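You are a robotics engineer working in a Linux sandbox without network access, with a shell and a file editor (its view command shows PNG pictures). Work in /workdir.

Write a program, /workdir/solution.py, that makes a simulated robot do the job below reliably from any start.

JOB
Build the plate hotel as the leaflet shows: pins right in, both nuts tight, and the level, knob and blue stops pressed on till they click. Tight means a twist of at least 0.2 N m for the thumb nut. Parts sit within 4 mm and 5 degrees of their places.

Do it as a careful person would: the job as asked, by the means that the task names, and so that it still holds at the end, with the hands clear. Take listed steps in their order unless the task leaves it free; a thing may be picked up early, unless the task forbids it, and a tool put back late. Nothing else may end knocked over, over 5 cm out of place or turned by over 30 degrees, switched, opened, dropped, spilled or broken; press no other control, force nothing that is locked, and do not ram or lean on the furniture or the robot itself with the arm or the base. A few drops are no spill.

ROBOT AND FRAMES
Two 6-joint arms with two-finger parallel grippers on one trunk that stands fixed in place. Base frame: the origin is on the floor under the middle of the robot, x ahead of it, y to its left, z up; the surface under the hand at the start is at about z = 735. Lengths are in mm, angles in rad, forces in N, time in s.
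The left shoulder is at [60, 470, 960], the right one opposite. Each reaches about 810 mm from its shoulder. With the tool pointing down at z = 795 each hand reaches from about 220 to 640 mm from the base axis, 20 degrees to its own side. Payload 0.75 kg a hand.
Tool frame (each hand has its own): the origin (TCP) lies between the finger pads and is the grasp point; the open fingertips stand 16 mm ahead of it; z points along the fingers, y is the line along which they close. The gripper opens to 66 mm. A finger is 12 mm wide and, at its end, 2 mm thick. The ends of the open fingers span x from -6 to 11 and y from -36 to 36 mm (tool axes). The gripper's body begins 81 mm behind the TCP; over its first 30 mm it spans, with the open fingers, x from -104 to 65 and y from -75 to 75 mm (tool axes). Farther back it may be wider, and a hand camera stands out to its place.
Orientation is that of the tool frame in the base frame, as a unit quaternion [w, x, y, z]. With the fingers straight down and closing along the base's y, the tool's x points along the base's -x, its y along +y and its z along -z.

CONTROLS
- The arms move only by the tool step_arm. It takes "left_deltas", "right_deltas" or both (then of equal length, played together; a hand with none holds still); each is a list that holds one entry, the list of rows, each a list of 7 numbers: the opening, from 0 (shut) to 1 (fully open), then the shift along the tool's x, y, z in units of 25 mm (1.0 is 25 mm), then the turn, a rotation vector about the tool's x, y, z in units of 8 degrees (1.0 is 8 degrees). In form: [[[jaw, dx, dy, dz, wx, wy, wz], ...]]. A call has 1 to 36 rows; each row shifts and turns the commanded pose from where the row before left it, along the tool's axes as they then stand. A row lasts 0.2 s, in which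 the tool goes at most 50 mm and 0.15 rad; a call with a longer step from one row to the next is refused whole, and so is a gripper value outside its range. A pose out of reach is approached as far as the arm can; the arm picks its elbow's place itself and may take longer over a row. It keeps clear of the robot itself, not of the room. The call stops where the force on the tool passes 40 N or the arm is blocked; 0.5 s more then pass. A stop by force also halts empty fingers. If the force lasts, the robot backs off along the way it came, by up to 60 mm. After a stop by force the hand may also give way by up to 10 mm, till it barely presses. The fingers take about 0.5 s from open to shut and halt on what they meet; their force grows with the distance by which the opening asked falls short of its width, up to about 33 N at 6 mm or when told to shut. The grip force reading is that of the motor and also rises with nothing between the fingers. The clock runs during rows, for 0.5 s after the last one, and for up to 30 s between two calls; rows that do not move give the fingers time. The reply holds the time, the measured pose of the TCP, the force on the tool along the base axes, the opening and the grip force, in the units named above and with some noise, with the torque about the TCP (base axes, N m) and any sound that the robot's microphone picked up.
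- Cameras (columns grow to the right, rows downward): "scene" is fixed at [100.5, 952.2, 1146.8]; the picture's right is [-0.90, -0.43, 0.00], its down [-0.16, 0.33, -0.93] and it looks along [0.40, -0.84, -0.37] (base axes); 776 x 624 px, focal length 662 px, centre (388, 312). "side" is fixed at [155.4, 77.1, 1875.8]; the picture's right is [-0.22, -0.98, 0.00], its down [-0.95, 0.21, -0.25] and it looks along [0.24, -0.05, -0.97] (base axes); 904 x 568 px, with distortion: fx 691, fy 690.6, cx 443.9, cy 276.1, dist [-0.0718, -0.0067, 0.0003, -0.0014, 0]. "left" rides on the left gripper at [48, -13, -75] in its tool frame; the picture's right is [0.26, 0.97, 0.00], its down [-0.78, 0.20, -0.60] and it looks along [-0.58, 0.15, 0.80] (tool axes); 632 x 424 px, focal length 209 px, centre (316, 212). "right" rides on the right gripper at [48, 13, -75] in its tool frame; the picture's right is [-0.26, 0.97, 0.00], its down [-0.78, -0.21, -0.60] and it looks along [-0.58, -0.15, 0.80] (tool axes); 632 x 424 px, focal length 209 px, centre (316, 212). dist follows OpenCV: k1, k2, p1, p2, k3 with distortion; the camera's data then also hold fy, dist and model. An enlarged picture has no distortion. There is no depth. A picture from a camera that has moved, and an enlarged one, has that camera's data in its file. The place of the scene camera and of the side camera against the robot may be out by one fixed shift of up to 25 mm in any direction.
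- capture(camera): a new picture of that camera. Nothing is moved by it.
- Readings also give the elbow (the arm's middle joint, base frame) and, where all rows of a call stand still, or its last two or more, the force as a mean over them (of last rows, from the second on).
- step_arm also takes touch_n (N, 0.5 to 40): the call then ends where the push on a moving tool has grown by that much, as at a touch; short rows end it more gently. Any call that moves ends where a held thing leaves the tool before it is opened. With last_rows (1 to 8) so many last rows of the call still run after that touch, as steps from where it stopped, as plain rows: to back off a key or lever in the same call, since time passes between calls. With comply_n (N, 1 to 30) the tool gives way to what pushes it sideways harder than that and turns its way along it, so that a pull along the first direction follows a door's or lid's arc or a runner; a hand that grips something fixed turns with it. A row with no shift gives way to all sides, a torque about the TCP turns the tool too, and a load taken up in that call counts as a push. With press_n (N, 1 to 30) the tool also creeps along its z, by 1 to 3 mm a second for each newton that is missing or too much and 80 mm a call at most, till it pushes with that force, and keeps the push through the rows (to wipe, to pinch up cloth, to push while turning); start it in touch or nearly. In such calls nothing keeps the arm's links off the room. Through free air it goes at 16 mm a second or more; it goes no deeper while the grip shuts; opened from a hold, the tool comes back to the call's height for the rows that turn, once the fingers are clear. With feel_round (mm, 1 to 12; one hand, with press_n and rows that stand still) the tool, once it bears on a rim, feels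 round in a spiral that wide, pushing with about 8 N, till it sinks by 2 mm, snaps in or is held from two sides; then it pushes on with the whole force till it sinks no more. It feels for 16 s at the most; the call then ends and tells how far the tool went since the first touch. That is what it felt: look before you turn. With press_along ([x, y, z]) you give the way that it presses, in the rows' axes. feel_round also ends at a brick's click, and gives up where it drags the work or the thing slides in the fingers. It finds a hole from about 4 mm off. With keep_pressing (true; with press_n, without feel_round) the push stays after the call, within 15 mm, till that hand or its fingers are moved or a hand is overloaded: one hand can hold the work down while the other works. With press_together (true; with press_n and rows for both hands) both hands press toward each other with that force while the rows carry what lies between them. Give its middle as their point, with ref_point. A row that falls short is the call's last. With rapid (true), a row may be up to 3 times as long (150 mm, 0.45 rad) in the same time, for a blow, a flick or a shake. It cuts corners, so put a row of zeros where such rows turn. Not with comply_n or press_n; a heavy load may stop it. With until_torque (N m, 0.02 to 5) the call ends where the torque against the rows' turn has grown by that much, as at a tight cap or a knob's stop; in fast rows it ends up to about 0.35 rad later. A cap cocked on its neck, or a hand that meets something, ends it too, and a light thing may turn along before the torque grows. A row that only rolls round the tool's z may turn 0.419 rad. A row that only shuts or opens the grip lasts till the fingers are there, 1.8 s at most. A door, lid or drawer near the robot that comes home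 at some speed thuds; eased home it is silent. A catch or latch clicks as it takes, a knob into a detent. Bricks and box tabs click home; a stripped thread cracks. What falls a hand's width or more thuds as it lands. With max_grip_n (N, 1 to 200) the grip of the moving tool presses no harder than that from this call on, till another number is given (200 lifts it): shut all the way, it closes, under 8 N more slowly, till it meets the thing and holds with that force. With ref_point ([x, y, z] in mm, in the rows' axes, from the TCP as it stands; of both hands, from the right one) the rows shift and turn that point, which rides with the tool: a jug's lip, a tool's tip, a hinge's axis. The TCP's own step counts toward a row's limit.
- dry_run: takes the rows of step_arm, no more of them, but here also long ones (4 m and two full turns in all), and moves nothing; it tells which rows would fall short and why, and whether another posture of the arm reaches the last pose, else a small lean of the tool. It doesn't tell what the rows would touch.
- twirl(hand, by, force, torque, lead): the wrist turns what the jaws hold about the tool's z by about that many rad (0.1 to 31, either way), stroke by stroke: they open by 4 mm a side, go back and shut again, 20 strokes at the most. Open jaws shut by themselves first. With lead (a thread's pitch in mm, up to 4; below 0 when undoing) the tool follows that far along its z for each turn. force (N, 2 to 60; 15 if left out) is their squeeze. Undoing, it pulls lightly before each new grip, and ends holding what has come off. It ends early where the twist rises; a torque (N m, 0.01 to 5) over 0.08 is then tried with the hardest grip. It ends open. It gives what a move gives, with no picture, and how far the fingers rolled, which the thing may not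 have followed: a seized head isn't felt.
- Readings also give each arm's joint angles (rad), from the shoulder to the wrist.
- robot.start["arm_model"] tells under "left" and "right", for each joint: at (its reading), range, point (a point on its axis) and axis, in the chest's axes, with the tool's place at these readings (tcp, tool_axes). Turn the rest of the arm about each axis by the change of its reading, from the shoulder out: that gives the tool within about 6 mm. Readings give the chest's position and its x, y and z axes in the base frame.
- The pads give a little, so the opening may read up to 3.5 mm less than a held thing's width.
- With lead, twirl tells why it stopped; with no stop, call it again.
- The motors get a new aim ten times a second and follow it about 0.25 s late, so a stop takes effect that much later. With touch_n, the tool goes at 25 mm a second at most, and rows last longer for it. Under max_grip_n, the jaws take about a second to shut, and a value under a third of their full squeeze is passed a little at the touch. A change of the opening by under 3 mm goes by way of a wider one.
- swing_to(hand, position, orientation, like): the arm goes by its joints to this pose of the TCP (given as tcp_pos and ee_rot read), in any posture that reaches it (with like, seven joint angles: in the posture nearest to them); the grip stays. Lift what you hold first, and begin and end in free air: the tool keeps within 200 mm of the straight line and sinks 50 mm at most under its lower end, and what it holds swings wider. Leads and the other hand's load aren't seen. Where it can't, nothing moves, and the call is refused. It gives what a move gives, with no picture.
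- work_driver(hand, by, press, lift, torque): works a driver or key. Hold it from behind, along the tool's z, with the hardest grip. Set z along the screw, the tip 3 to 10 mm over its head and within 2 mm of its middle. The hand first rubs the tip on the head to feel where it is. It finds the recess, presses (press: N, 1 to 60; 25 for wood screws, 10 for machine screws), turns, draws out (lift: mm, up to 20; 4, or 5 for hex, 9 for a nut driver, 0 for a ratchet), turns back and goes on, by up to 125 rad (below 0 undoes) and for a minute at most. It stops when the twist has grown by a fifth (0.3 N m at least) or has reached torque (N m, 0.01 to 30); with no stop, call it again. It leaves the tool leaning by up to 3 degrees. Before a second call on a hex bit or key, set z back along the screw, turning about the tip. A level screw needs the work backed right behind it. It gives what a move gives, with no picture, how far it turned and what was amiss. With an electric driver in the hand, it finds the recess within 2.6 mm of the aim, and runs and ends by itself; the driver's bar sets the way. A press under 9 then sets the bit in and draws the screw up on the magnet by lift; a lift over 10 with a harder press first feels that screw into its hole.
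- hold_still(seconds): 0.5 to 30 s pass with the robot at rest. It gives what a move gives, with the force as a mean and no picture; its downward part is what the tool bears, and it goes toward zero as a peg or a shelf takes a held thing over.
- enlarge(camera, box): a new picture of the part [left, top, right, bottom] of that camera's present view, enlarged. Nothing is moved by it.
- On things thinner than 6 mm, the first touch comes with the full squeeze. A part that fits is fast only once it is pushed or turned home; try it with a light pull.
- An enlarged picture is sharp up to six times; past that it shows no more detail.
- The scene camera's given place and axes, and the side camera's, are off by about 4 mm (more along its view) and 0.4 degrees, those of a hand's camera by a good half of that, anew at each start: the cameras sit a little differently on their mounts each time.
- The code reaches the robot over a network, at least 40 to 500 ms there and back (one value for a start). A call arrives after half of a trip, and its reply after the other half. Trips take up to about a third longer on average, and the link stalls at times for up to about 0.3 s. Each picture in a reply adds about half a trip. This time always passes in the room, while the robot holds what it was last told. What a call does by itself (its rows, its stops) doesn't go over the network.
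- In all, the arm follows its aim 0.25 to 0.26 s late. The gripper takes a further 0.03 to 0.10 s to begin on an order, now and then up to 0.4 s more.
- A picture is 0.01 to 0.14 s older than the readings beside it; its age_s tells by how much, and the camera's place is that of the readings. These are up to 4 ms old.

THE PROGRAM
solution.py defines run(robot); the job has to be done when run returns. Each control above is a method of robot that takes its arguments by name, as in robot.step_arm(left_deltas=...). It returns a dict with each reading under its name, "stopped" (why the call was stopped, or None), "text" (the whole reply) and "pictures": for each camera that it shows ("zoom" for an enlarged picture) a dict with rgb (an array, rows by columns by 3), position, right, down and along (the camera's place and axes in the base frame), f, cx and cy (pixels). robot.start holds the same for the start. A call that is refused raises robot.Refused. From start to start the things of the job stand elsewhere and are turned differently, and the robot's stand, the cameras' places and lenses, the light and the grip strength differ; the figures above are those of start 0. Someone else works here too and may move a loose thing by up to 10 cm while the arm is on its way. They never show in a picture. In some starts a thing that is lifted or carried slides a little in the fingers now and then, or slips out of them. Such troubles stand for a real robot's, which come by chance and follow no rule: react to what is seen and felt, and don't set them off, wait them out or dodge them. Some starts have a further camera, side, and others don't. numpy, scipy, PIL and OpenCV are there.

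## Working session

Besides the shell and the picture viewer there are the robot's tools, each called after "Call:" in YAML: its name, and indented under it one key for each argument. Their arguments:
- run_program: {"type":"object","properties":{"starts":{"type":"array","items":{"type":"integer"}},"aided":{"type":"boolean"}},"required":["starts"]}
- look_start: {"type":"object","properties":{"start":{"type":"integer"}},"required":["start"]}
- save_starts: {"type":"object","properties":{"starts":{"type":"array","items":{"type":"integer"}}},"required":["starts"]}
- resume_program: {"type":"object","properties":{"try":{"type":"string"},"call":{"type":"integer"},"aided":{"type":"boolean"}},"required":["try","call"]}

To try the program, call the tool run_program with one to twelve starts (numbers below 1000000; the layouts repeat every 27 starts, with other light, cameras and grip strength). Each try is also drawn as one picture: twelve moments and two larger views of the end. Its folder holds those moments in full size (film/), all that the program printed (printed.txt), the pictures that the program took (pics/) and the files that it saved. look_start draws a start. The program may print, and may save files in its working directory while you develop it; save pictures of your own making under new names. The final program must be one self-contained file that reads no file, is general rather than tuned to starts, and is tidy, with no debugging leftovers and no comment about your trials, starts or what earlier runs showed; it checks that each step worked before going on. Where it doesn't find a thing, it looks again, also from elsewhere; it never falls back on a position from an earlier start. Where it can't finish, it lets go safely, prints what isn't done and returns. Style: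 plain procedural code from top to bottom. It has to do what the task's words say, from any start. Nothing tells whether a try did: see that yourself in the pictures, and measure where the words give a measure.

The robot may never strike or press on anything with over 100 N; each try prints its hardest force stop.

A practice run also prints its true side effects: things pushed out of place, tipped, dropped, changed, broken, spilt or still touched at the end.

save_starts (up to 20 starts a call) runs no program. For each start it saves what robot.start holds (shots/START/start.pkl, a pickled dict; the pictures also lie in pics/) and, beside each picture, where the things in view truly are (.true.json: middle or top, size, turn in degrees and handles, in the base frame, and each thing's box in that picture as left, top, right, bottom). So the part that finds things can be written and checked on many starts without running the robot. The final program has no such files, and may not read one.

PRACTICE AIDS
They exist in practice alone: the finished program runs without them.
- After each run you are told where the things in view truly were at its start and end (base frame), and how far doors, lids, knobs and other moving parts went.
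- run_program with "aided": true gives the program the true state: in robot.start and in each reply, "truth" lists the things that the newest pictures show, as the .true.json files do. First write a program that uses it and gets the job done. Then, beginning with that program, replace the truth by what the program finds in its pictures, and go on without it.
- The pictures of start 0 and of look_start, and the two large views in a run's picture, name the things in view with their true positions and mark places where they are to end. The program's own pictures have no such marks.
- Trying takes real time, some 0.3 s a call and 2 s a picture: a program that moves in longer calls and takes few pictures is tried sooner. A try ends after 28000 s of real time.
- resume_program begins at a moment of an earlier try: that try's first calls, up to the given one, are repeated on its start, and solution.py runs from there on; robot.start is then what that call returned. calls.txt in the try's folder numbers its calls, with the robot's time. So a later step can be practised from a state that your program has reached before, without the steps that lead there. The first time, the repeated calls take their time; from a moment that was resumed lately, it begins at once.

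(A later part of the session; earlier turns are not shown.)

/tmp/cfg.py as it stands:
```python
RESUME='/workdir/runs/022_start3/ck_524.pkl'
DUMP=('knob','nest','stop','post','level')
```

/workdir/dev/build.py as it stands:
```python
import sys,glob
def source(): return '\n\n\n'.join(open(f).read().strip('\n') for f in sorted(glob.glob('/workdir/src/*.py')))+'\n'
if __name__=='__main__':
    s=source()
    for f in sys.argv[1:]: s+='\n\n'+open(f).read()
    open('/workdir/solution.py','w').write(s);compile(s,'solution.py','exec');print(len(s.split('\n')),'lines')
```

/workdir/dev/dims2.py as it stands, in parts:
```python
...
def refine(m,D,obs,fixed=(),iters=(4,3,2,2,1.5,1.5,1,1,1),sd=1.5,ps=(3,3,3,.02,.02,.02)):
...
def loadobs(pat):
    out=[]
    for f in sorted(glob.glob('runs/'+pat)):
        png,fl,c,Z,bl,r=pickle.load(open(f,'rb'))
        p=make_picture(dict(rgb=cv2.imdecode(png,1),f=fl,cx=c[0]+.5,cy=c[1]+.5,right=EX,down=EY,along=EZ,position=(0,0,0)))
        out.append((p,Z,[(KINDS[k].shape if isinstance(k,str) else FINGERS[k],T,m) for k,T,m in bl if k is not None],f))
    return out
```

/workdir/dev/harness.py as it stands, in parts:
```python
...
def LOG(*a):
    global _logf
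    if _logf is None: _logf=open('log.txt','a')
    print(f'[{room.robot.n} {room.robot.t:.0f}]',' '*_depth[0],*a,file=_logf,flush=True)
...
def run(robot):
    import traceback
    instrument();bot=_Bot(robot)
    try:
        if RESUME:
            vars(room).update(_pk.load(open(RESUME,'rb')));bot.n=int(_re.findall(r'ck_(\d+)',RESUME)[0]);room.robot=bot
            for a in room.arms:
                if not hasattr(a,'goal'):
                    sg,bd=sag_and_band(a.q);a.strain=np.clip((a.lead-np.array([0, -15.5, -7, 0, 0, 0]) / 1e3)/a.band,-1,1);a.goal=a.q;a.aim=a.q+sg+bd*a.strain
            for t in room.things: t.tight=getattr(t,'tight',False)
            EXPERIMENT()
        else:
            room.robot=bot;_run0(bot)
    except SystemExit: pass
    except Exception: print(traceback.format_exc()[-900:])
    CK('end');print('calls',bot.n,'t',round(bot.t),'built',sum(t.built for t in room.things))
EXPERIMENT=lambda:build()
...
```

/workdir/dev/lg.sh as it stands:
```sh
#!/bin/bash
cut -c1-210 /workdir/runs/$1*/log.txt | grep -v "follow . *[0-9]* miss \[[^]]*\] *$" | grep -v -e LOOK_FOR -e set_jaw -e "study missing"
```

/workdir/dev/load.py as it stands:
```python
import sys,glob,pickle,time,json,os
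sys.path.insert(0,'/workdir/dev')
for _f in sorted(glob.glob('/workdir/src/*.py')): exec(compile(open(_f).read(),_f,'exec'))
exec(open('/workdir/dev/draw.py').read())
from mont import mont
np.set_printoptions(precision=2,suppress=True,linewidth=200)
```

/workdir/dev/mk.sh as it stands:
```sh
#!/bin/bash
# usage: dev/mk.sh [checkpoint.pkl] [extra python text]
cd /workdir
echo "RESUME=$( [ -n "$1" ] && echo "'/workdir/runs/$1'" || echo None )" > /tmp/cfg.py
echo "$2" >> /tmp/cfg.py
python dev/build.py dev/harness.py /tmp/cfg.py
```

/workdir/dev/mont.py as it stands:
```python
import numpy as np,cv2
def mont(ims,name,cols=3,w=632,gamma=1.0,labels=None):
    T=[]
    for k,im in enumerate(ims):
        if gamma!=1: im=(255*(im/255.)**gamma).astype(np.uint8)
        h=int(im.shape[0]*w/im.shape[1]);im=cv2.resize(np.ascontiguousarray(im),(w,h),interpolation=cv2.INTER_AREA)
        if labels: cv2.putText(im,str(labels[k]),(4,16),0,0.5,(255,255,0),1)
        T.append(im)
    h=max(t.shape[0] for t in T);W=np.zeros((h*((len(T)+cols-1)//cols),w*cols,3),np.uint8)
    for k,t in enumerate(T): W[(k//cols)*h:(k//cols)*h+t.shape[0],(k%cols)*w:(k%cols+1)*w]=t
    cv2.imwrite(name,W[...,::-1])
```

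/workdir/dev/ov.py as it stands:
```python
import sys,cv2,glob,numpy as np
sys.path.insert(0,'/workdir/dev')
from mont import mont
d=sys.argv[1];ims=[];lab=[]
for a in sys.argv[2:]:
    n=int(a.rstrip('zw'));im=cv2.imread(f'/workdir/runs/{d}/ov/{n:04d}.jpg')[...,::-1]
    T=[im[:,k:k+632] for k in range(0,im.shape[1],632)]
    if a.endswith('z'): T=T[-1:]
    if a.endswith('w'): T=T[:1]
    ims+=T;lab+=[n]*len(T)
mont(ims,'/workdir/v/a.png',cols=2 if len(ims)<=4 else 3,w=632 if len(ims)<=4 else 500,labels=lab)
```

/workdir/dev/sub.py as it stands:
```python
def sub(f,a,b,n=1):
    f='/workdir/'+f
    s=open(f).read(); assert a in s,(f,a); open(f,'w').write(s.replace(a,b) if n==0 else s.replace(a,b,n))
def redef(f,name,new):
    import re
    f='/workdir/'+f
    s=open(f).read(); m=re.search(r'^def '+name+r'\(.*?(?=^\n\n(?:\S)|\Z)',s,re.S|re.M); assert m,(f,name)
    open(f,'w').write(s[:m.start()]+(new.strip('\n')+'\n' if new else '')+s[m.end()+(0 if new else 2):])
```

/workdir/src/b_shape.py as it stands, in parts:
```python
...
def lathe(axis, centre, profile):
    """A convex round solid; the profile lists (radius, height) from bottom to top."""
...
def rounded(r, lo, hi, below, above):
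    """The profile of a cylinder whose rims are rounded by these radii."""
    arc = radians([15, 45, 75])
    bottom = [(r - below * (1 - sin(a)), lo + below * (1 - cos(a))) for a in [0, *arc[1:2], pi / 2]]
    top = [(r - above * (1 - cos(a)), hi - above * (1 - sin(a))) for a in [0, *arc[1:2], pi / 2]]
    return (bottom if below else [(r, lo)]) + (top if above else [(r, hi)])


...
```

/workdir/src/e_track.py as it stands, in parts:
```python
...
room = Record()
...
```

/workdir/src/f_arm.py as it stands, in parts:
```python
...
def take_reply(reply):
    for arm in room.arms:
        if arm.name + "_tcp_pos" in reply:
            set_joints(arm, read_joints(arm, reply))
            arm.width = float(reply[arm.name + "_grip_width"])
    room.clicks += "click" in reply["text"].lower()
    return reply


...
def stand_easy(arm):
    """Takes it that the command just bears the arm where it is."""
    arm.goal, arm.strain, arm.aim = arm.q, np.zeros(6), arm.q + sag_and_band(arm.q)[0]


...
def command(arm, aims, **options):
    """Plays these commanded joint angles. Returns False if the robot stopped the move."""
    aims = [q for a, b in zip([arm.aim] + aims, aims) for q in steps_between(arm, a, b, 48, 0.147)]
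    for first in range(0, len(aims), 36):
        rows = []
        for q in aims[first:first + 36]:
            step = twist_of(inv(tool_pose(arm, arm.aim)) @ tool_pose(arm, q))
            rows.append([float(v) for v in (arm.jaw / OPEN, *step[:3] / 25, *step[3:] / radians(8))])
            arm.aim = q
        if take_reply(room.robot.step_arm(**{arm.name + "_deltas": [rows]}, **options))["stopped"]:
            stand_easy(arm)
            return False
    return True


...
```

```bash
cd /workdir; dev/lg.sh 023 | cut -c1-170 | head -90; ls runs/023_start3/ov
```

```text
[524 0]  CHECKPOINT 524 knob
[524 0]  PLAN knob@[541. 436.] left -> [543. -38. 944.] | pick lean 45 az -105 cam low c 0.4+0.0 | put lean 45 az -48 cam low c 0.4+0.0 | total 0.9 0.1s
[525 877]         reply step_arm None ['left hand out of reach, approached as far as the arm can: row 8 (row 8: the arm is stretched; short by 30.0 mm and 0.122 rad)']
[526 877]   see knob None moved [-0. -0. -0.] 0.0 n 0 0.00/0/0
[526 877]  TAKE False
[555 914]  CHECKPOINT 555 knob
[555 914]  PLAN knob@[542. 435.] left -> [543. -37. 944.] | pick lean 45 az -105 cam low c 0.4+0.0 | put lean 45 az -48 cam low c 0.3+0.0 | total 0.8 0.1s
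[558 918]   see knob True moved [0.6 1.4 1.4] 4.4 n 98 0.94/65/9 0.95/68/7 0.86/61/5
[566 927]   see knob True moved [0.1 0.9 0.7] 0.2 n 94 0.93/63/3 0.93/64/1 0.93/64/0
[566 927]  TAKE True
[567 931]    follow l  18 miss [0.7 0.  5.5] off [-0.5  0.2 46.3] rot [0.3 0.1 0.1] w 30.0 F [-4.  4.  0.] Mz -0.04
[569 931]   see knob True moved [-0.1  0.1  0. ] 0.1 n 95 0.87/62/0 0.89/61/0 0.73/50/0
[569 931]   see bar True moved [ 3.1  6.5 -0.8] 1.3 n 116 0.62/86/23 0.61/86/8 0.88/110/16
[570 933]     follow l  4 miss [-1.1 -0.1 -4.8] off [-0.3 -1.4 15.1] rot [ 0.5 -0.8  0.1] w 30.0 F [ 8. -8.  1.] Mz 0.0
[572 933]    see knob True moved [-0.1  0.1 -0. ] 0.0 n 95 0.88/63/0 0.88/63/0 0.89/64/0
[572 933]    see bar True moved [-0.5  1.4  0.1] 0.7 n 133 0.94/137/7 0.94/137/5 0.95/137/1
[573 935]     follow l  1 miss [0.1 0.1 0.7] off [ 0.1  0.2 15.7] rot [ 0.   0.4 -0.3] w 30.0 F [ 8. -8.  1.] Mz 0.0
[574 937]    bear_on True w 30.0 off [ 0.3  3.4 14. ] rot [-0.3  1.2  0.2] w 30.0 F [ 2. -2.  8.] Mz -0.01
[575 938]    relax None w 30.0 off [ 0.2  3.4 13.9] rot [-0.4  1.   0.2] w 30.0 F [-4.  3. -2.] Mz 0.01
[576 938]     follow l  1 miss [ 0.7  0.6 -0.5] off [-0.8  0.8 19.4] rot [-0.3 -0.  -0.1] w 30.0 F [-7.  5. -1.] Mz 0.02
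[578 938]    see knob True moved [-0.1  0.1  0. ] 1.0 n 92 0.90/61/10 0.93/60/0 0.93/61/0
[578 938]    see bar True moved [0.3 0.  0.5] 0.0 n 139 0.94/141/2 0.94/140/1 0.94/140/0
[579 940]     follow l  1 miss [ 0.9  0.4 -0. ] off [-0.6  0.8 15. ] rot [ 0.1 -0.3  0.3] w 30.0 F [ 8. -9.  0.] Mz -0.02
[580 941]     follow l  1 miss [ 0.  -0.1 -0.2] off [ 0.2  0.1 14.8] rot [0.  0.2 0. ] w 30.0 F [ 8. -8.  1.] Mz 0.02
[581 943]    bear_on True w 30.0 off [0.  0.5 9. ] rot [-0.4  0.4 -0.3] w 30.0 F [-4.  5.  0.] Mz 0.02
[581 943]   ENTER True
[582 944]    bear_on True w 30.0 off [-0.1  0.4  3.3] rot [-0.3  0.4 -0.1] w 30.0 F [-0.  2.  6.] Mz 0.01
[583 945]    press True w 30.0 off [-0.8  0.3  2.4] rot [-0.6  0.3 -0.1] w 30.0 F [ 1.  0. 11.] Mz -0.02
[584 947]        reply step_arm None ['heard: snap']
[584 947]    press True w 30.0 off [-2.  -0.3  1.6] rot [-0.6  0.   0.1] w 30.0 F [-2.  3. 19.] Mz -0.02
[585 948]    press True w 30.0 off [-2.8 -0.5  1.2] rot [-0.6  0.   0.2] w 30.0 F [ 3. -1. 30.] Mz 0.04
[586 950]    press True w 30.0 off [-3.3 -0.6  0.4] rot [-0.8  0.   0.1] w 30.0 F [ 4. -2. 35.] Mz -0.03
[587 951]        reply step_arm stopped in row 4 (left hand): the force on the tool passed its limit at 40 N (the readings are from after the stop); the commanded pose is
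[587 951]    press False w 30.0 off [-2.1 -3.4 -5.4] rot [-0.6 -0.6 -0. ] w 30.0 F [ 2. -2.  3.] Mz -0.03
[588 952]         reply step_arm None ['stops so far: 1, the hardest at 40 N']
[588 952]    relax None w 30.0 off [-2.1 -3.5 -5.4] rot [-0.6 -0.6 -0. ] w 30.0 F [ 2. -2.  1.] Mz -0.01
[588 952]   PUSH_HOME False
[588 952]  FIT False
[588 952]  CHECKPOINT 588 end
0526.jpg
0558.jpg
0566.jpg
0569.jpg
0572.jpg
0578.jpg
```

```bash
cd /workdir; head -8 runs/023_start3/log.txt | cut -c1-250; grep -n "^\[52[0-9] " runs/022_start3/log.txt | cut -c1-250; sed -n '518,526p' runs/022_start3/calls.txt;  sed -n '518,526p' runs/023_start3/calls.txt; python dev/ov.py 023_start3 526 569z 578z
```

```text
[524 0]  LOOK_FOR True
[524 0]  CHECKPOINT 524 knob
[524 0]  PLAN knob@[541. 436.] left -> [543. -38. 944.] | pick lean 45 az -105 cam low c 0.4+0.0 | put lean 45 az -48 cam low c 0.4+0.0 | total 0.9 0.1s
[525 877]         reply step_arm None ['left hand out of reach, approached as far as the arm can: row 8 (row 8: the arm is stretched; short by 30.0 mm and 0.122 rad)']
[525 877]    follow l  22 miss [  62.9 -368.   138.1] 
[526 877]   see knob None moved [-0. -0. -0.] 0.0 n 0 0.00/0/0
[526 877]  TAKE False
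[527 881]    follow l  17 miss [-1.2 -0.1 -3.7] 
217:[520 866]    see bar True moved [3.6 0.1 0.9] 0.9 n 119 0.84/110/20 0.88/116/17 0.89/116/6
218:[520 866]    see upright True moved [ 1.8 -0.3 -0. ] 0.3 n 207 0.89/172/14 0.88/168/4 0.90/172/1
219:[520 866]    see nut True moved [ 0.1 -0.   0. ] 0.1 n 79 0.95/65/0 0.95/64/0 0.95/54/0
220:[520 866]   HEIGHT_OF_NUT 0.7598194702406147
221:[521 868]    follow l  1 miss [-0.1 -0.8  0.3] 
222:[522 869]   set_jaw None w 24.7 
223:[523 870]       reply step_arm stopped in row 3 (left hand): the torque grew by the amount asked; the commanded pose is now the measured one ['stopped in row 3 (left hand): the torque grew by the amount asked; the commanded pose is now the measur
224:[523 870]   bear_on False w 24.7 
225:[524 872]   set_jaw None w 39.6 
226:[524 872]   glide FAILED
227:[524 872]  SCREW_DOWN True
228:[524 872]  LOOK_FOR True
229:[524 872]  CHECKPOINT 524 knob
230:[524 872]  PLAN knob@[541. 436.] left -> [543. -38. 944.] | pick lean 45 az -105 cam low c 0.4+0.0 | put lean 45 az -48 cam low c 0.4+0.0 | total 0.9 0.1s
231:[525 877]    follow l  22 miss [ 0.9 -0.8 -2.3] 
232:[527 877]   see knob False moved [ 0. -0.  0.] 0.0 n 94 0.51/34/6 0.52/34/4 0.46/33/2
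233:[527 877]  TAKE False
234:[528 881]    follow l  12 miss [ 2.4  1.2 -0.2] 
235:[529 884]    follow r  11 miss [ 0.5 -1.1  3.3] 
518 866.5 s step_arm
519 866.5 s capture
520 866.7 s enlarge
521 868.0 s step_arm
522 869.0 s step_arm
523 870.5 s step_arm
524 871.5 s step_arm
525 877.0 s step_arm
526 877.1 s capture
518 865.4 s step_arm
519 865.5 s capture
520 865.6 s enlarge
521 867.1 s step_arm
522 868.0 s step_arm
523 873.2 s step_arm
524 874.2 s step_arm
525 876.6 s step_arm
526 876.6 s capture
```

View /workdir/v/a.png

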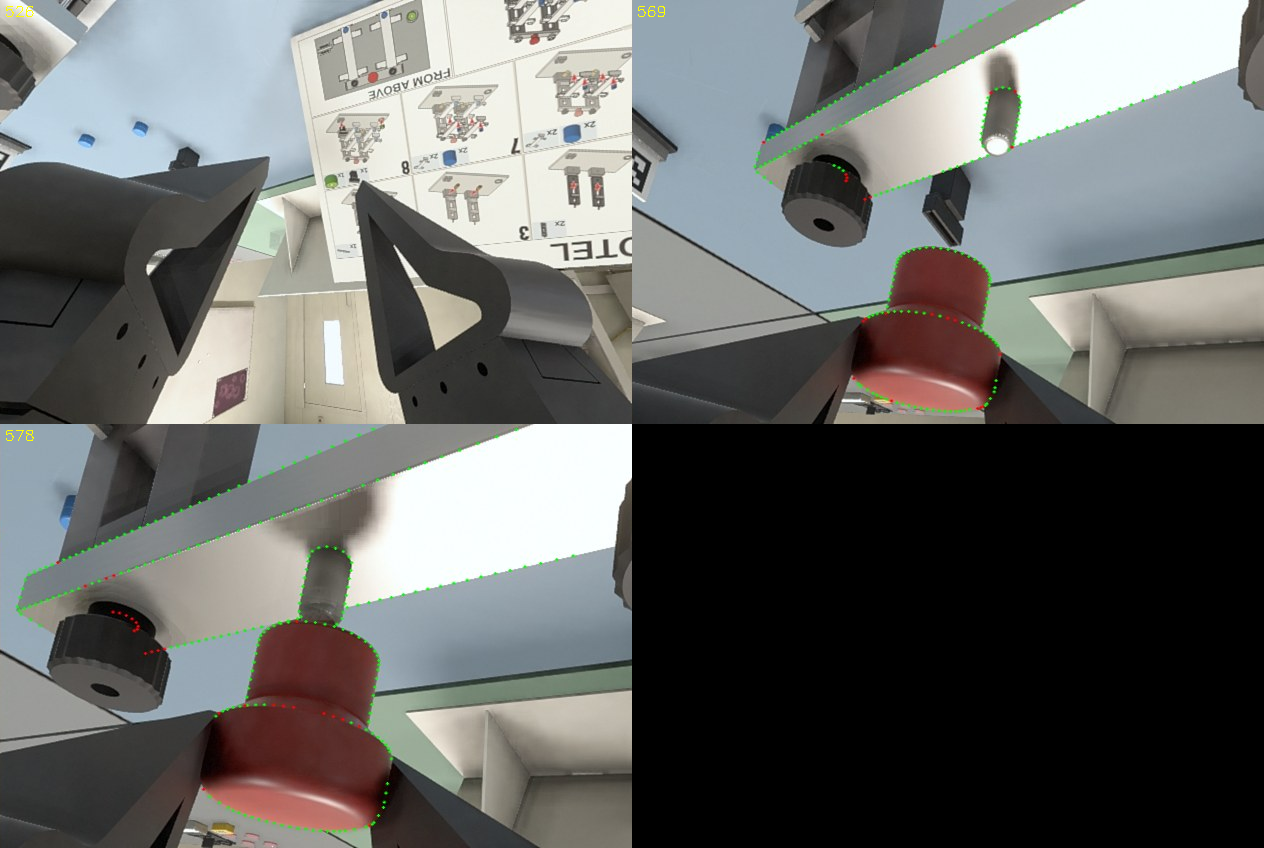

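```bash
cd /workdir; python - <<'E'
exec(open('/workdir/dev/sub.py').read())
sub('src/f_arm.py','''    room.clicks += "click" in reply["text"].lower()
''','''    room.clicks += any(word in reply["text"].partition("heard:")[2] for word in ("snap", "click"))
''')
sub('src/f_arm.py','''        if take_reply(room.robot.step_arm(**{arm.name + "_deltas": [rows]}, **options))["stopped"]:
''','''        reply = take_reply(room.robot.step_arm(**{arm.name + "_deltas": [rows]}, **options))
        if reply["stopped"] or "out of reach" in reply["text"]:
''')
sub('dev/harness.py','''            EXPERIMENT()
''','''            q0=[a.q for a in room.arms];take_reply(robot.start)
            for a,q in zip(room.arms,q0):
                if np.abs(a.q-q).max()>0.012: LOG('RESUME DIFFERS',a.name,a.q-q);stand_easy(a)
            EXPERIMENT()
''')
E
dev/mk.sh 022_start3/ck_524.pkl "DUMP=('knob','nest','stop','post','level')"
```

```text
1856 lines
```

Call:
resume_program:
  try: "022_start3"
  call: 524

```text
start 3: the program ran to its end; ended at 954 s after 81 calls; force stops 1, the hardest at 40 N; side effects: ph knob is still touched; picture: runs/024_start3/film.png
truly, at the start (base frame, mm): hotel foot middle [455.0, -30.0, 762.0], turned -90.0 degrees; slotted upright middle [485.0, 281.0, 747.0], turned 6.0 degrees; locking pin middle [278.0, 101.0, 743.0], turned -68.0 degrees; plate nest middle [334.0, 262.0, 755.0], turned -82.0 degrees; plate nest middle [365.0, 478.0, 755.0], turned 88.0 degrees; slotted upright middle [478.0, -333.0, 747.0], turned 178.0 degrees; locking pin middle [270.0, -159.0, 743.0], turned -100.0 degrees; plate nest middle [324.0, -268.0, 755.0], turned -100.0 degrees; plate nest middle [344.0, -476.0, 755.0], turned -36.0 degrees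; tie bar middle [272.0, -45.0, 746.0], turned -109.0 degrees; target post middle [743.0, -216.0, 764.0], turned -5.0 degrees; camera target middle [568.0, -467.0, 771.0], turned -13.0 degrees; thumb nut middle [621.0, 176.0, 744.0], turned -64.0 degrees; plate stop middle [574.0, 201.0, 744.0], turned -4.0 degrees; plate stop middle [565.0, 267.0, 744.0], turned -21.0 degrees; thumb nut middle [590.0, -247.0, 744.0], turned 53.0 degrees
truly, at the end (base frame, mm): hotel foot middle [456.0, -23.0, 762.0], turned -90.0 degrees; slotted upright middle [525.0, 37.0, 853.0], turned -90.0 degrees; locking pin middle [513.0, 37.0, 768.0], turned -90.0 degrees; plate nest middle [334.0, 262.0, 755.0], turned -82.0 degrees; plate nest middle [365.0, 478.0, 755.0], turned 88.0 degrees; slotted upright middle [525.0, -83.0, 853.0], turned -90.0 degrees; locking pin middle [514.0, -83.0, 768.0], turned -90.0 degrees; plate nest middle [324.0, -268.0, 755.0], turned -100.0 degrees; plate nest middle [344.0, -476.0, 755.0], turned -36.0 degrees; tie bar middle [530.0, -23.0, 945.0], turned 90.0 degrees; target post middle [743.0, -216.0, 764.0], turned -5.0 degrees; camera target middle [568.0, -467.0, 771.0], turned -13.0 degrees; thumb nut middle [529.0, 37.0, 953.0], turned -130.0 degrees; plate stop middle [574.0, 201.0, 744.0], turned -4.0 degrees; plate stop middle [565.0, 267.0, 744.0], turned -21.0 degrees; thumb nut middle [530.0, -82.0, 953.0], turned 3.0 degrees
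Not done: knob and the steps after it.
calls 605 t 954 built 7
```

```bash
cd /workdir; dev/lg.sh 024 | cut -c1-170 | head -90; ls runs/024_start3/ov
```

```text
[524 0]  RESUME DIFFERS left [-0.08 -0.14  0.28  0.22 -0.27 -0.41]
[524 0]  RESUME DIFFERS right [-0.03  0.07 -0.05  0.03 -0.02 -0.07]
[524 0]  CHECKPOINT 524 knob
[524 0]  PLAN knob@[541. 436.] left -> [543. -38. 944.] | pick lean 45 az -105 cam low c 0.4+0.0 | put lean 45 az -48 cam low c 0.3+0.0 | total 0.9 0.1s
[527 879]   see knob True moved [1.9 0.2 2. ] 2.4 n 95 0.95/61/7 0.96/69/6 0.94/68/5
[533 885]   see knob True moved [-0.3 -0.5  0. ] 0.1 n 90 0.96/62/1 0.96/62/1 0.95/62/0
[533 885]  TAKE True
[534 890]    follow l  18 miss [-1.  -0.7  5.9] off [ 0.8 -0.6 46.6] rot [ 0.1  0.5 -0.1] w 30.3 F [ 1. -1.  1.] Mz 0.0
[536 890]   see knob True moved [-0.  0. -0.] 0.1 n 92 0.91/62/0 0.91/63/0 0.91/64/0
[536 890]   see bar True moved [ 2.6  0.3 -0.3] 1.5 n 115 0.63/85/23 0.60/82/8 0.66/85/2
[537 892]     follow l  4 miss [ 0.   1.1 -5.3] off [-1.4  0.  14.6] rot [ 0.2 -0.7  0.3] w 30.3 F [-1.  1.  1.] Mz 0.0
[539 892]    see knob True moved [-0.  -0.  -0.1] 0.0 n 93 0.94/64/0 0.94/64/0 0.95/65/0
[539 892]    see bar True moved [ 0.5 -0.1 -0.1] 0.3 n 133 0.64/108/4 0.67/109/8 0.61/98/4
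[540 894]     follow l  1 miss [-0.8 -0.6 -1.5] off [ 0.6 -1.  13.4] rot [ 0.1 -0.3 -0.2] w 30.3 F [ 8. -7. -0.] Mz 0.0
[541 895]     follow l  1 miss [-0.1  0.1  0.5] off [-0.  -0.  15.5] rot [0.  0.1 0.1] w 30.3 F [ 9. -7.  0.] Mz -0.04
[542 896]    bear_on True w 30.3 off [ 1.5  2.8 13. ] rot [-0.3  1.3  0. ] w 30.3 F [-2.  2.  4.] Mz 0.01
[543 897]    relax None w 30.4 off [ 1.9  2.8 12.9] rot [-0.1  1.4  0. ] w 30.4 F [ 0. -0. -1.] Mz 0.01
[544 898]     follow l  1 miss [ 0.4  0.5 -3. ] off [-0.5  0.5 17. ] rot [0.  0.2 0.1] w 30.4 F [-5.  5. -2.] Mz 0.01
[546 898]    see knob True moved [-0.3  0.3  0.2] 6.5 n 88 0.49/33/1 0.95/63/4 0.96/64/0
[546 898]    see bar True moved [ 0.1 -0.  -0.2] 0.1 n 135 0.63/107/1 0.65/107/9 0.60/97/5
[547 900]     follow l  2 miss [ 0.9 -0.3  2.4] off [ 0.   1.1 17.3] rot [-0.2 -0.2 -0.2] w 30.1 F [ 8. -8.  0.] Mz -0.01
[548 901]     follow l  1 miss [ 0.4  1.1 -0.1] off [-1.1  0.4 14.9] rot [0.1 0.1 0.3] w 30.1 F [ 8. -7. -0.] Mz -0.01
[549 903]    bear_on True w 30.1 off [ 0.   1.5 13.6] rot [-0.   0.8  0. ] w 30.1 F [-2.  1.  6.] Mz -0.01
[550 904]    relax None w 30.1 off [ 0.4  1.7 13.5] rot [-0.1  1.  -0.1] w 30.1 F [ 3. -2.  0.] Mz -0.01
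[551 905]     follow l  1 miss [-0.2  0.2 -0.2] off [ 0.9  0.  19.8] rot [-0.3  0.2  0. ] w 30.1 F [-5.  5. -1.] Mz 0.0
[553 905]    see knob True moved [-0.  0.  0.] 0.4 n 92 0.96/63/1 0.95/62/0 0.74/48/0
[553 905]    see bar True moved [ 0.1 -1.2  0.2] 0.1 n 137 0.69/111/7 0.69/112/5 0.68/111/1
[554 906]     follow l  1 miss [-0.  -0.4  3.2] off [ 1.7 -0.1 18.3] rot [ 0.2  0.1 -0. ] w 30.1 F [0. 0. 3.] Mz -0.02
[555 907]     follow l  1 miss [ 0.2  0.  -0.3] off [ 1.2  0.2 14.7] rot [ 0.  -0.1 -0.1] w 30.1 F [-0.  1.  1.] Mz 0.0
[556 909]    bear_on True w 30.1 off [ 2.3  1.5 12.9] rot [-0.   0.8 -0.1] w 30.1 F [ 1. -1.  8.] Mz 0.02
[557 910]    relax None w 30.1 off [ 2.7  1.6 12.5] rot [-0.   0.8 -0.1] w 30.1 F [-1. -0.  0.] Mz 0.01
[558 911]     follow l  2 miss [-1.3 -0.4 -3.7] off [-0.4 -0.3 16.4] rot [0.  0.1 0.1] w 30.1 F [ 2. -0. -3.] Mz 0.03
[560 911]    see knob True moved [-0.3  0.3  0.1] 4.9 n 89 0.63/42/8 0.80/52/2 0.89/52/1
[560 911]    see bar True moved [ 0.1 -0.4 -0.4] 0.1 n 140 0.65/111/3 0.65/113/2 0.70/116/1
[561 912]     follow l  1 miss [1.5 0.5 0.9] off [-1.3  2.2 15.9] rot [ 0.3 -0.2  0.1] w 30.1 F [ 6. -6. -1.] Mz -0.04
[562 913]     follow l  1 miss [0.4 0.4 0.6] off [-1.4  1.2 15.6] rot [-0.2 -0.2  0. ] w 30.1 F [ 6. -6. -1.] Mz 0.0
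[563 915]    bear_on True w 30.1 off [-0.2  2.7 13.4] rot [-0.2  1.4  0.1] w 30.1 F [ 2. -1.  7.] Mz 0.03
[564 916]    relax None w 30.1 off [ 0.3  2.9 13.1] rot [-0.2  1.7  0.1] w 30.1 F [ 4. -4. -1.] Mz 0.0
[565 917]     follow l  1 miss [-2.9 -0.8 -1.6] off [ 1.3 -4.1 18.4] rot [ 0.5  0.3 -0.1] w 30.1 F [ 0. -1. -3.] Mz 0.01
[567 917]    see knob True moved [ 0.6 -0.5 -0.5] 3.7 n 87 0.77/51/1 0.87/54/2 0.89/53/0
[567 917]    see bar True moved [ 0.7  0.5 -0.2] 0.1 n 141 0.64/109/3 0.64/110/2 0.66/112/1
[568 918]     follow l  1 miss [ 1.4 -0.2  1.2] off [ 0.1  0.5 16.1] rot [-0.5 -0.1 -0.1] w 30.1 F [ 6. -6. -1.] Mz -0.02
[569 920]     follow l  1 miss [-0.2  0.4 -0.5] off [-0.2 -1.5 14.5] rot [ 0.3 -0.   0. ] w 30.1 F [ 6. -7. -1.] Mz -0.03
[570 921]    bear_on True w 30.1 off [ 0.3 -0.1 13.1] rot [-0.1  0.9 -0.1] w 30.1 F [0. 0. 5.] Mz -0.01
[571 922]    relax None w 30.1 off [ 0.5  0.1 13. ] rot [-0.3  0.9 -0.2] w 30.1 F [ 2. -2. -1.] Mz -0.02
[572 923]     follow l  1 miss [-1.2  0.6 -3.2] off [ 0.2 -0.2 16.7] rot [ 0.1 -0.1  0.1] w 30.1 F [-4.  4. -1.] Mz -0.01
[574 923]    see knob True moved [ 0.1 -0.1 -0.1] 0.2 n 85 0.88/52/0 0.91/53/0 0.92/52/0
[574 923]    see bar True moved [ 0.8 -0.1  0.1] 0.2 n 143 0.66/111/3 0.67/113/3 0.66/112/1
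[575 924]     follow l  1 miss [ 0.4 -0.8  4.9] off [ 1.6  1.6 20. ] rot [-0.2  0.4 -0.1] w 30.1 F [-3.  4.  1.] Mz -0.01
[576 925]     follow l  1 miss [1.2 0.1 0.7] off [ 0.5  2.2 15.7] rot [-0.2 -0.  -0.2] w 30.1 F [-1.  0. -0.] Mz 0.0
[577 927]    bear_on True w 30.1 off [ 0.4  3.1 13.4] rot [-0.1  0.7 -0. ] w 30.1 F [ 0. -0.  5.] Mz 0.02
[578 928]    relax None w 30.1 off [ 0.7  3.2 13.2] rot [-0.1  0.8  0.1] w 30.1 F [ 3. -3.  0.] Mz 0.0
[579 929]     follow l  1 miss [ 0.7  1.5 -2.8] off [-2.9  0.5 17.2] rot [-0.1 -0.3  0.2] w 30.1 F [ 2. -2. -3.] Mz 0.0
[581 929]    see knob True moved [ 0.1 -0.1 -0. ] 0.2 n 85 0.89/51/0 0.87/51/0 0.88/51/0
[581 929]    see bar True moved [ 0.2 -0.1 -0.1] 0.1 n 146 0.62/109/1 0.64/111/1 0.62/110/0
[582 931]     follow l  1 miss [-0.3 -0.5  3.2] off [-0.5 -0.3 18.3] rot [0.2 0.4 0.1] w 30.1 F [-0.  0.  1.] Mz 0.01
[583 932]     follow l  1 miss [-1.  -1.1 -0.2] off [ 0.1 -1.2 14.8] rot [ 0.2  0.1 -0.1] w 30.1 F [0. 0. 2.] Mz -0.03
[584 933]    bear_on True w 30.1 off [ 0.1  0.3 13.4] rot [-0.3  0.7 -0.2] w 30.1 F [0. 0. 6.] Mz 0.01
[585 934]    relax None w 30.1 off [ 0.   0.6 13.2] rot [-0.5  0.7 -0.2] w 30.1 F [-1.  0. -1.] Mz 0.0
[586 935]     follow l  1 miss [ 1.2  1.2 -3. ] off [-0.5  0.6 16.9] rot [-0.4 -0.5  0. ] w 30.1 F [ 2. -1. -2.] Mz 0.02
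[588 935]    see knob True moved [ 0. -0. -0.] 0.2 n 86 0.86/52/0 0.87/52/0 0.86/51/0
[588 935]    see bar True moved [ 0.2 -0.1 -0.3] 0.1 n 141 0.63/108/1 0.63/109/1 0.60/108/0
[589 936]     follow l  1 miss [-0.7 -1.2  3. ] off [ 2.3 -1.2 18.1] rot [-0.   0.3  0. ] w 30.1 F [ 1. -1.  1.] Mz 0.03
[590 938]     follow l  1 miss [-0.2 -0.6 -0.6] off [ 1.8 -0.8 14.4] rot [ 0.3  0.2 -0.1] w 30.1 F [0. 0. 2.] Mz 0.03
[591 939]    bear_on True w 30.1 off [ 1.7  0.8 13.7] rot [-0.4  1.  -0.2] w 30.1 F [ 0. -0.  6.] Mz 0.0
[592 940]    relax None w 30.1 off [ 1.8  1.  13.5] rot [-0.6  1.  -0.4] w 30.1 F [ 2. -1. -0.] Mz -0.03
[593 941]     follow l  1 miss [ 0.2  2.1 -3. ] off [ 0.   0.2 16.9] rot [-0.1 -0.3  0.1] w 30.1 F [ 1. -0. -3.] Mz 0.0
[595 941]    see knob True moved [ 0.1 -0.  -0.1] 1.1 n 86 0.81/50/1 0.82/52/0 0.82/53/0
[595 941]    see bar True moved [0.7 0.1 0.1] 0.1 n 142 0.65/109/3 0.64/109/3 0.68/111/1
[596 942]     follow l  1 miss [ 0.6 -0.8  4.6] off [ 3.2  0.8 19.7] rot [0.  0.3 0.1] w 30.1 F [ 0. -0.  2.] Mz -0.02
[597 944]     follow l  1 miss [-0.2 -0.7 -0.3] off [ 3.  -0.2 14.7] rot [0.2 0.1 0. ] w 30.1 F [-0. -0.  1.] Mz -0.04
[598 945]    bear_on True w 30.1 off [ 3.  -1.3  6.3] rot [-0.1 -0.  -0.2] w 30.1 F [ 1. -1.  2.] Mz 0.02
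[598 945]   ENTER True
[599 946]    bear_on True w 30.1 off [ 2.9 -2.6  1.5] rot [-0.1  0.6 -0.4] w 30.1 F [ 1. -1.  4.] Mz 0.03
[600 948]    press True w 30.1 off [ 2.4 -2.8  1.3] rot [-0.2  0.6 -0.5] w 30.1 F [ 2. -3. 14.] Mz 0.0
[601 949]    press True w 30.0 off [ 2.8 -3.2  1. ] rot [-0.3  0.7 -0.5] w 30.0 F [ 1. -1. 19.] Mz 0.0
[602 950]    press True w 30.0 off [ 2.6 -3.4  1.1] rot [-0.4  0.8 -0.7] w 30.0 F [ 2.  0. 28.] Mz 0.02
[603 952]    press True w 30.0 off [ 2.1 -3.4  1.4] rot [-0.6  0.9 -0.7] w 30.0 F [ 3. -0. 37.] Mz 0.02
[604 953]        reply step_arm stopped in row 4 (left hand): the force on the tool passed its limit at 40 N (the readings are from after the stop); the commanded pose is
[604 953]    press False w 30.3 off [ 2.4 -6.4 -7.1] rot [-0.8  0.  -1.2] w 30.3 F [-2.  2. -2.] Mz 0.01
[605 954]         reply step_arm None ['stops so far: 1, the hardest at 40 N']
[605 954]    relax None w 30.3 off [ 2.4 -6.1 -6.6] rot [-1.   0.1 -1.3] w 30.3 F [-2.  2. -1.] Mz -0.01
[605 954]   PUSH_HOME False
[605 954]  FIT False
[605 954]  CHECKPOINT 605 end
0527.jpg
0533.jpg
0536.jpg
0539.jpg
0546.jpg
0553.jpg
0560.jpg
0567.jpg
0574.jpg
0581.jpg
0588.jpg
0595.jpg
```

```bash
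cd /workdir; python dev/ov.py 024_start3 536 595
```

```text
(no output)
```

View /workdir/v/a.png

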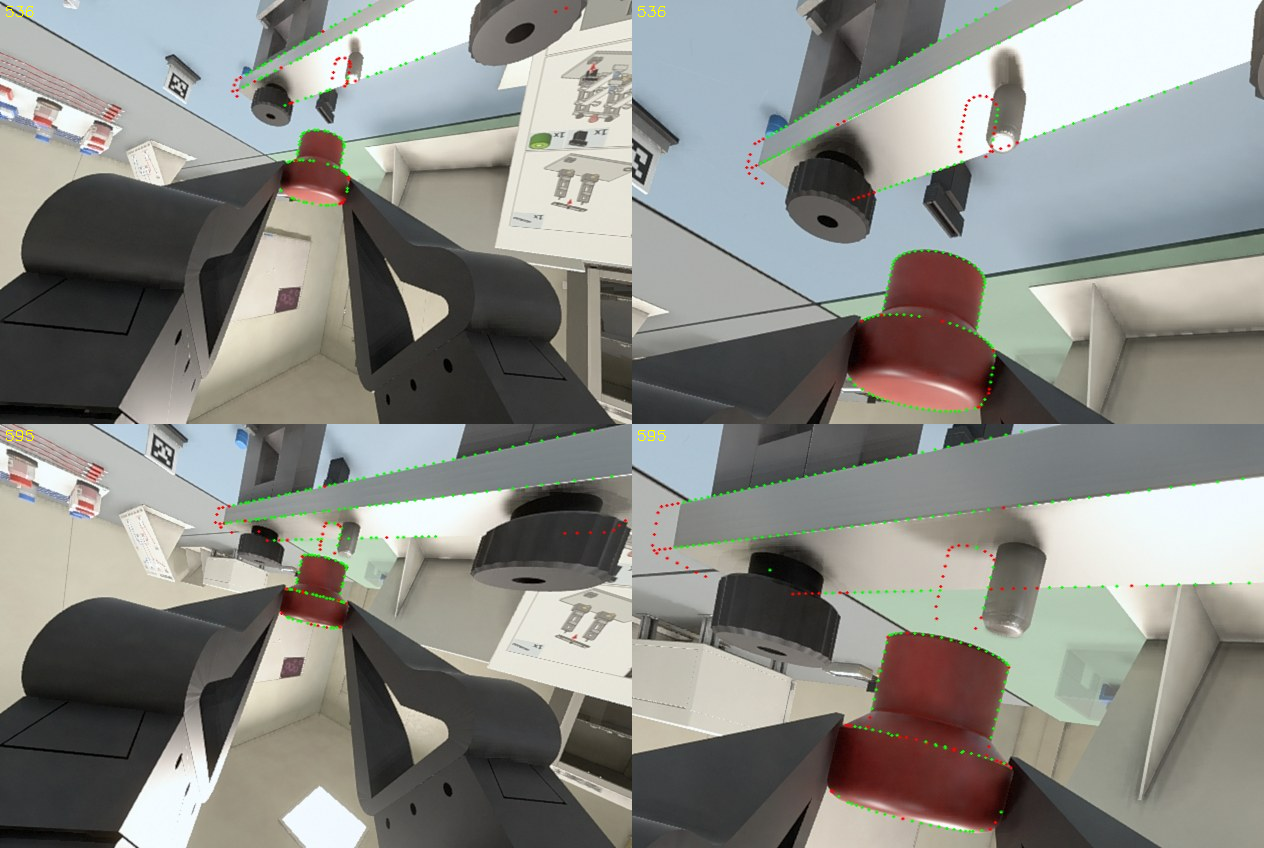

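```bash
cd /workdir; cat > /tmp/k.py <<'E'
exec(open('dev/dims2.py').read())
obs=[o for o in loadobs('02[34]_start3/obs/knob*')][::2][:8]
m=lambda d:[lathe("z",(0,0),[(d.r0,0),(d.r0,d.h0)]),lathe("z",(0,0),[(d.r0,d.h0)]+rounded(d.r1,d.hc,d.h1,0,d.a))]
ims=refine(m,dict(r0=10.7,h0=12.5,hc=16.5,r1=15.6,h1=28.5,a=3.5),obs,fixed=('r1',))
mont(ims[:6],'v/a.png',cols=3,w=500)
E
python /tmp/k.py
```

```text
r0=10.6(0.1) h0=12.5(0.1) hc=16.7(0.1) h1=28.3(0.2) a=3.4(0.3) [ nan 0.96 0.93 0.99 0.95 0.88 0.96 0.92]
  moved [-0.  0.  0. -0.  0. -0.]
  moved [ 0.07  0.56  0.31 -0.01 -0.   -0.  ]
  moved [ 0.07  0.55  0.26 -0.   -0.    0.  ]
  moved [ 0.14  0.59  0.51 -0.01 -0.    0.  ]
  moved [ 0.05  0.34  0.19 -0.01 -0.   -0.  ]
  moved [ 0.03  0.27  0.13 -0.01 -0.    0.  ]
  moved [-0.07 -0.27 -0.14 -0.    0.    0.  ]
  moved [ 0.1   0.32  0.17 -0.02  0.   -0.  ]<string>:35: RuntimeWarning: Mean of empty slice.
numpy/_core/_methods.py:144: RuntimeWarning: invalid value encountered in scalar divide
  ret = ret.dtype.type(ret / rcount)
```

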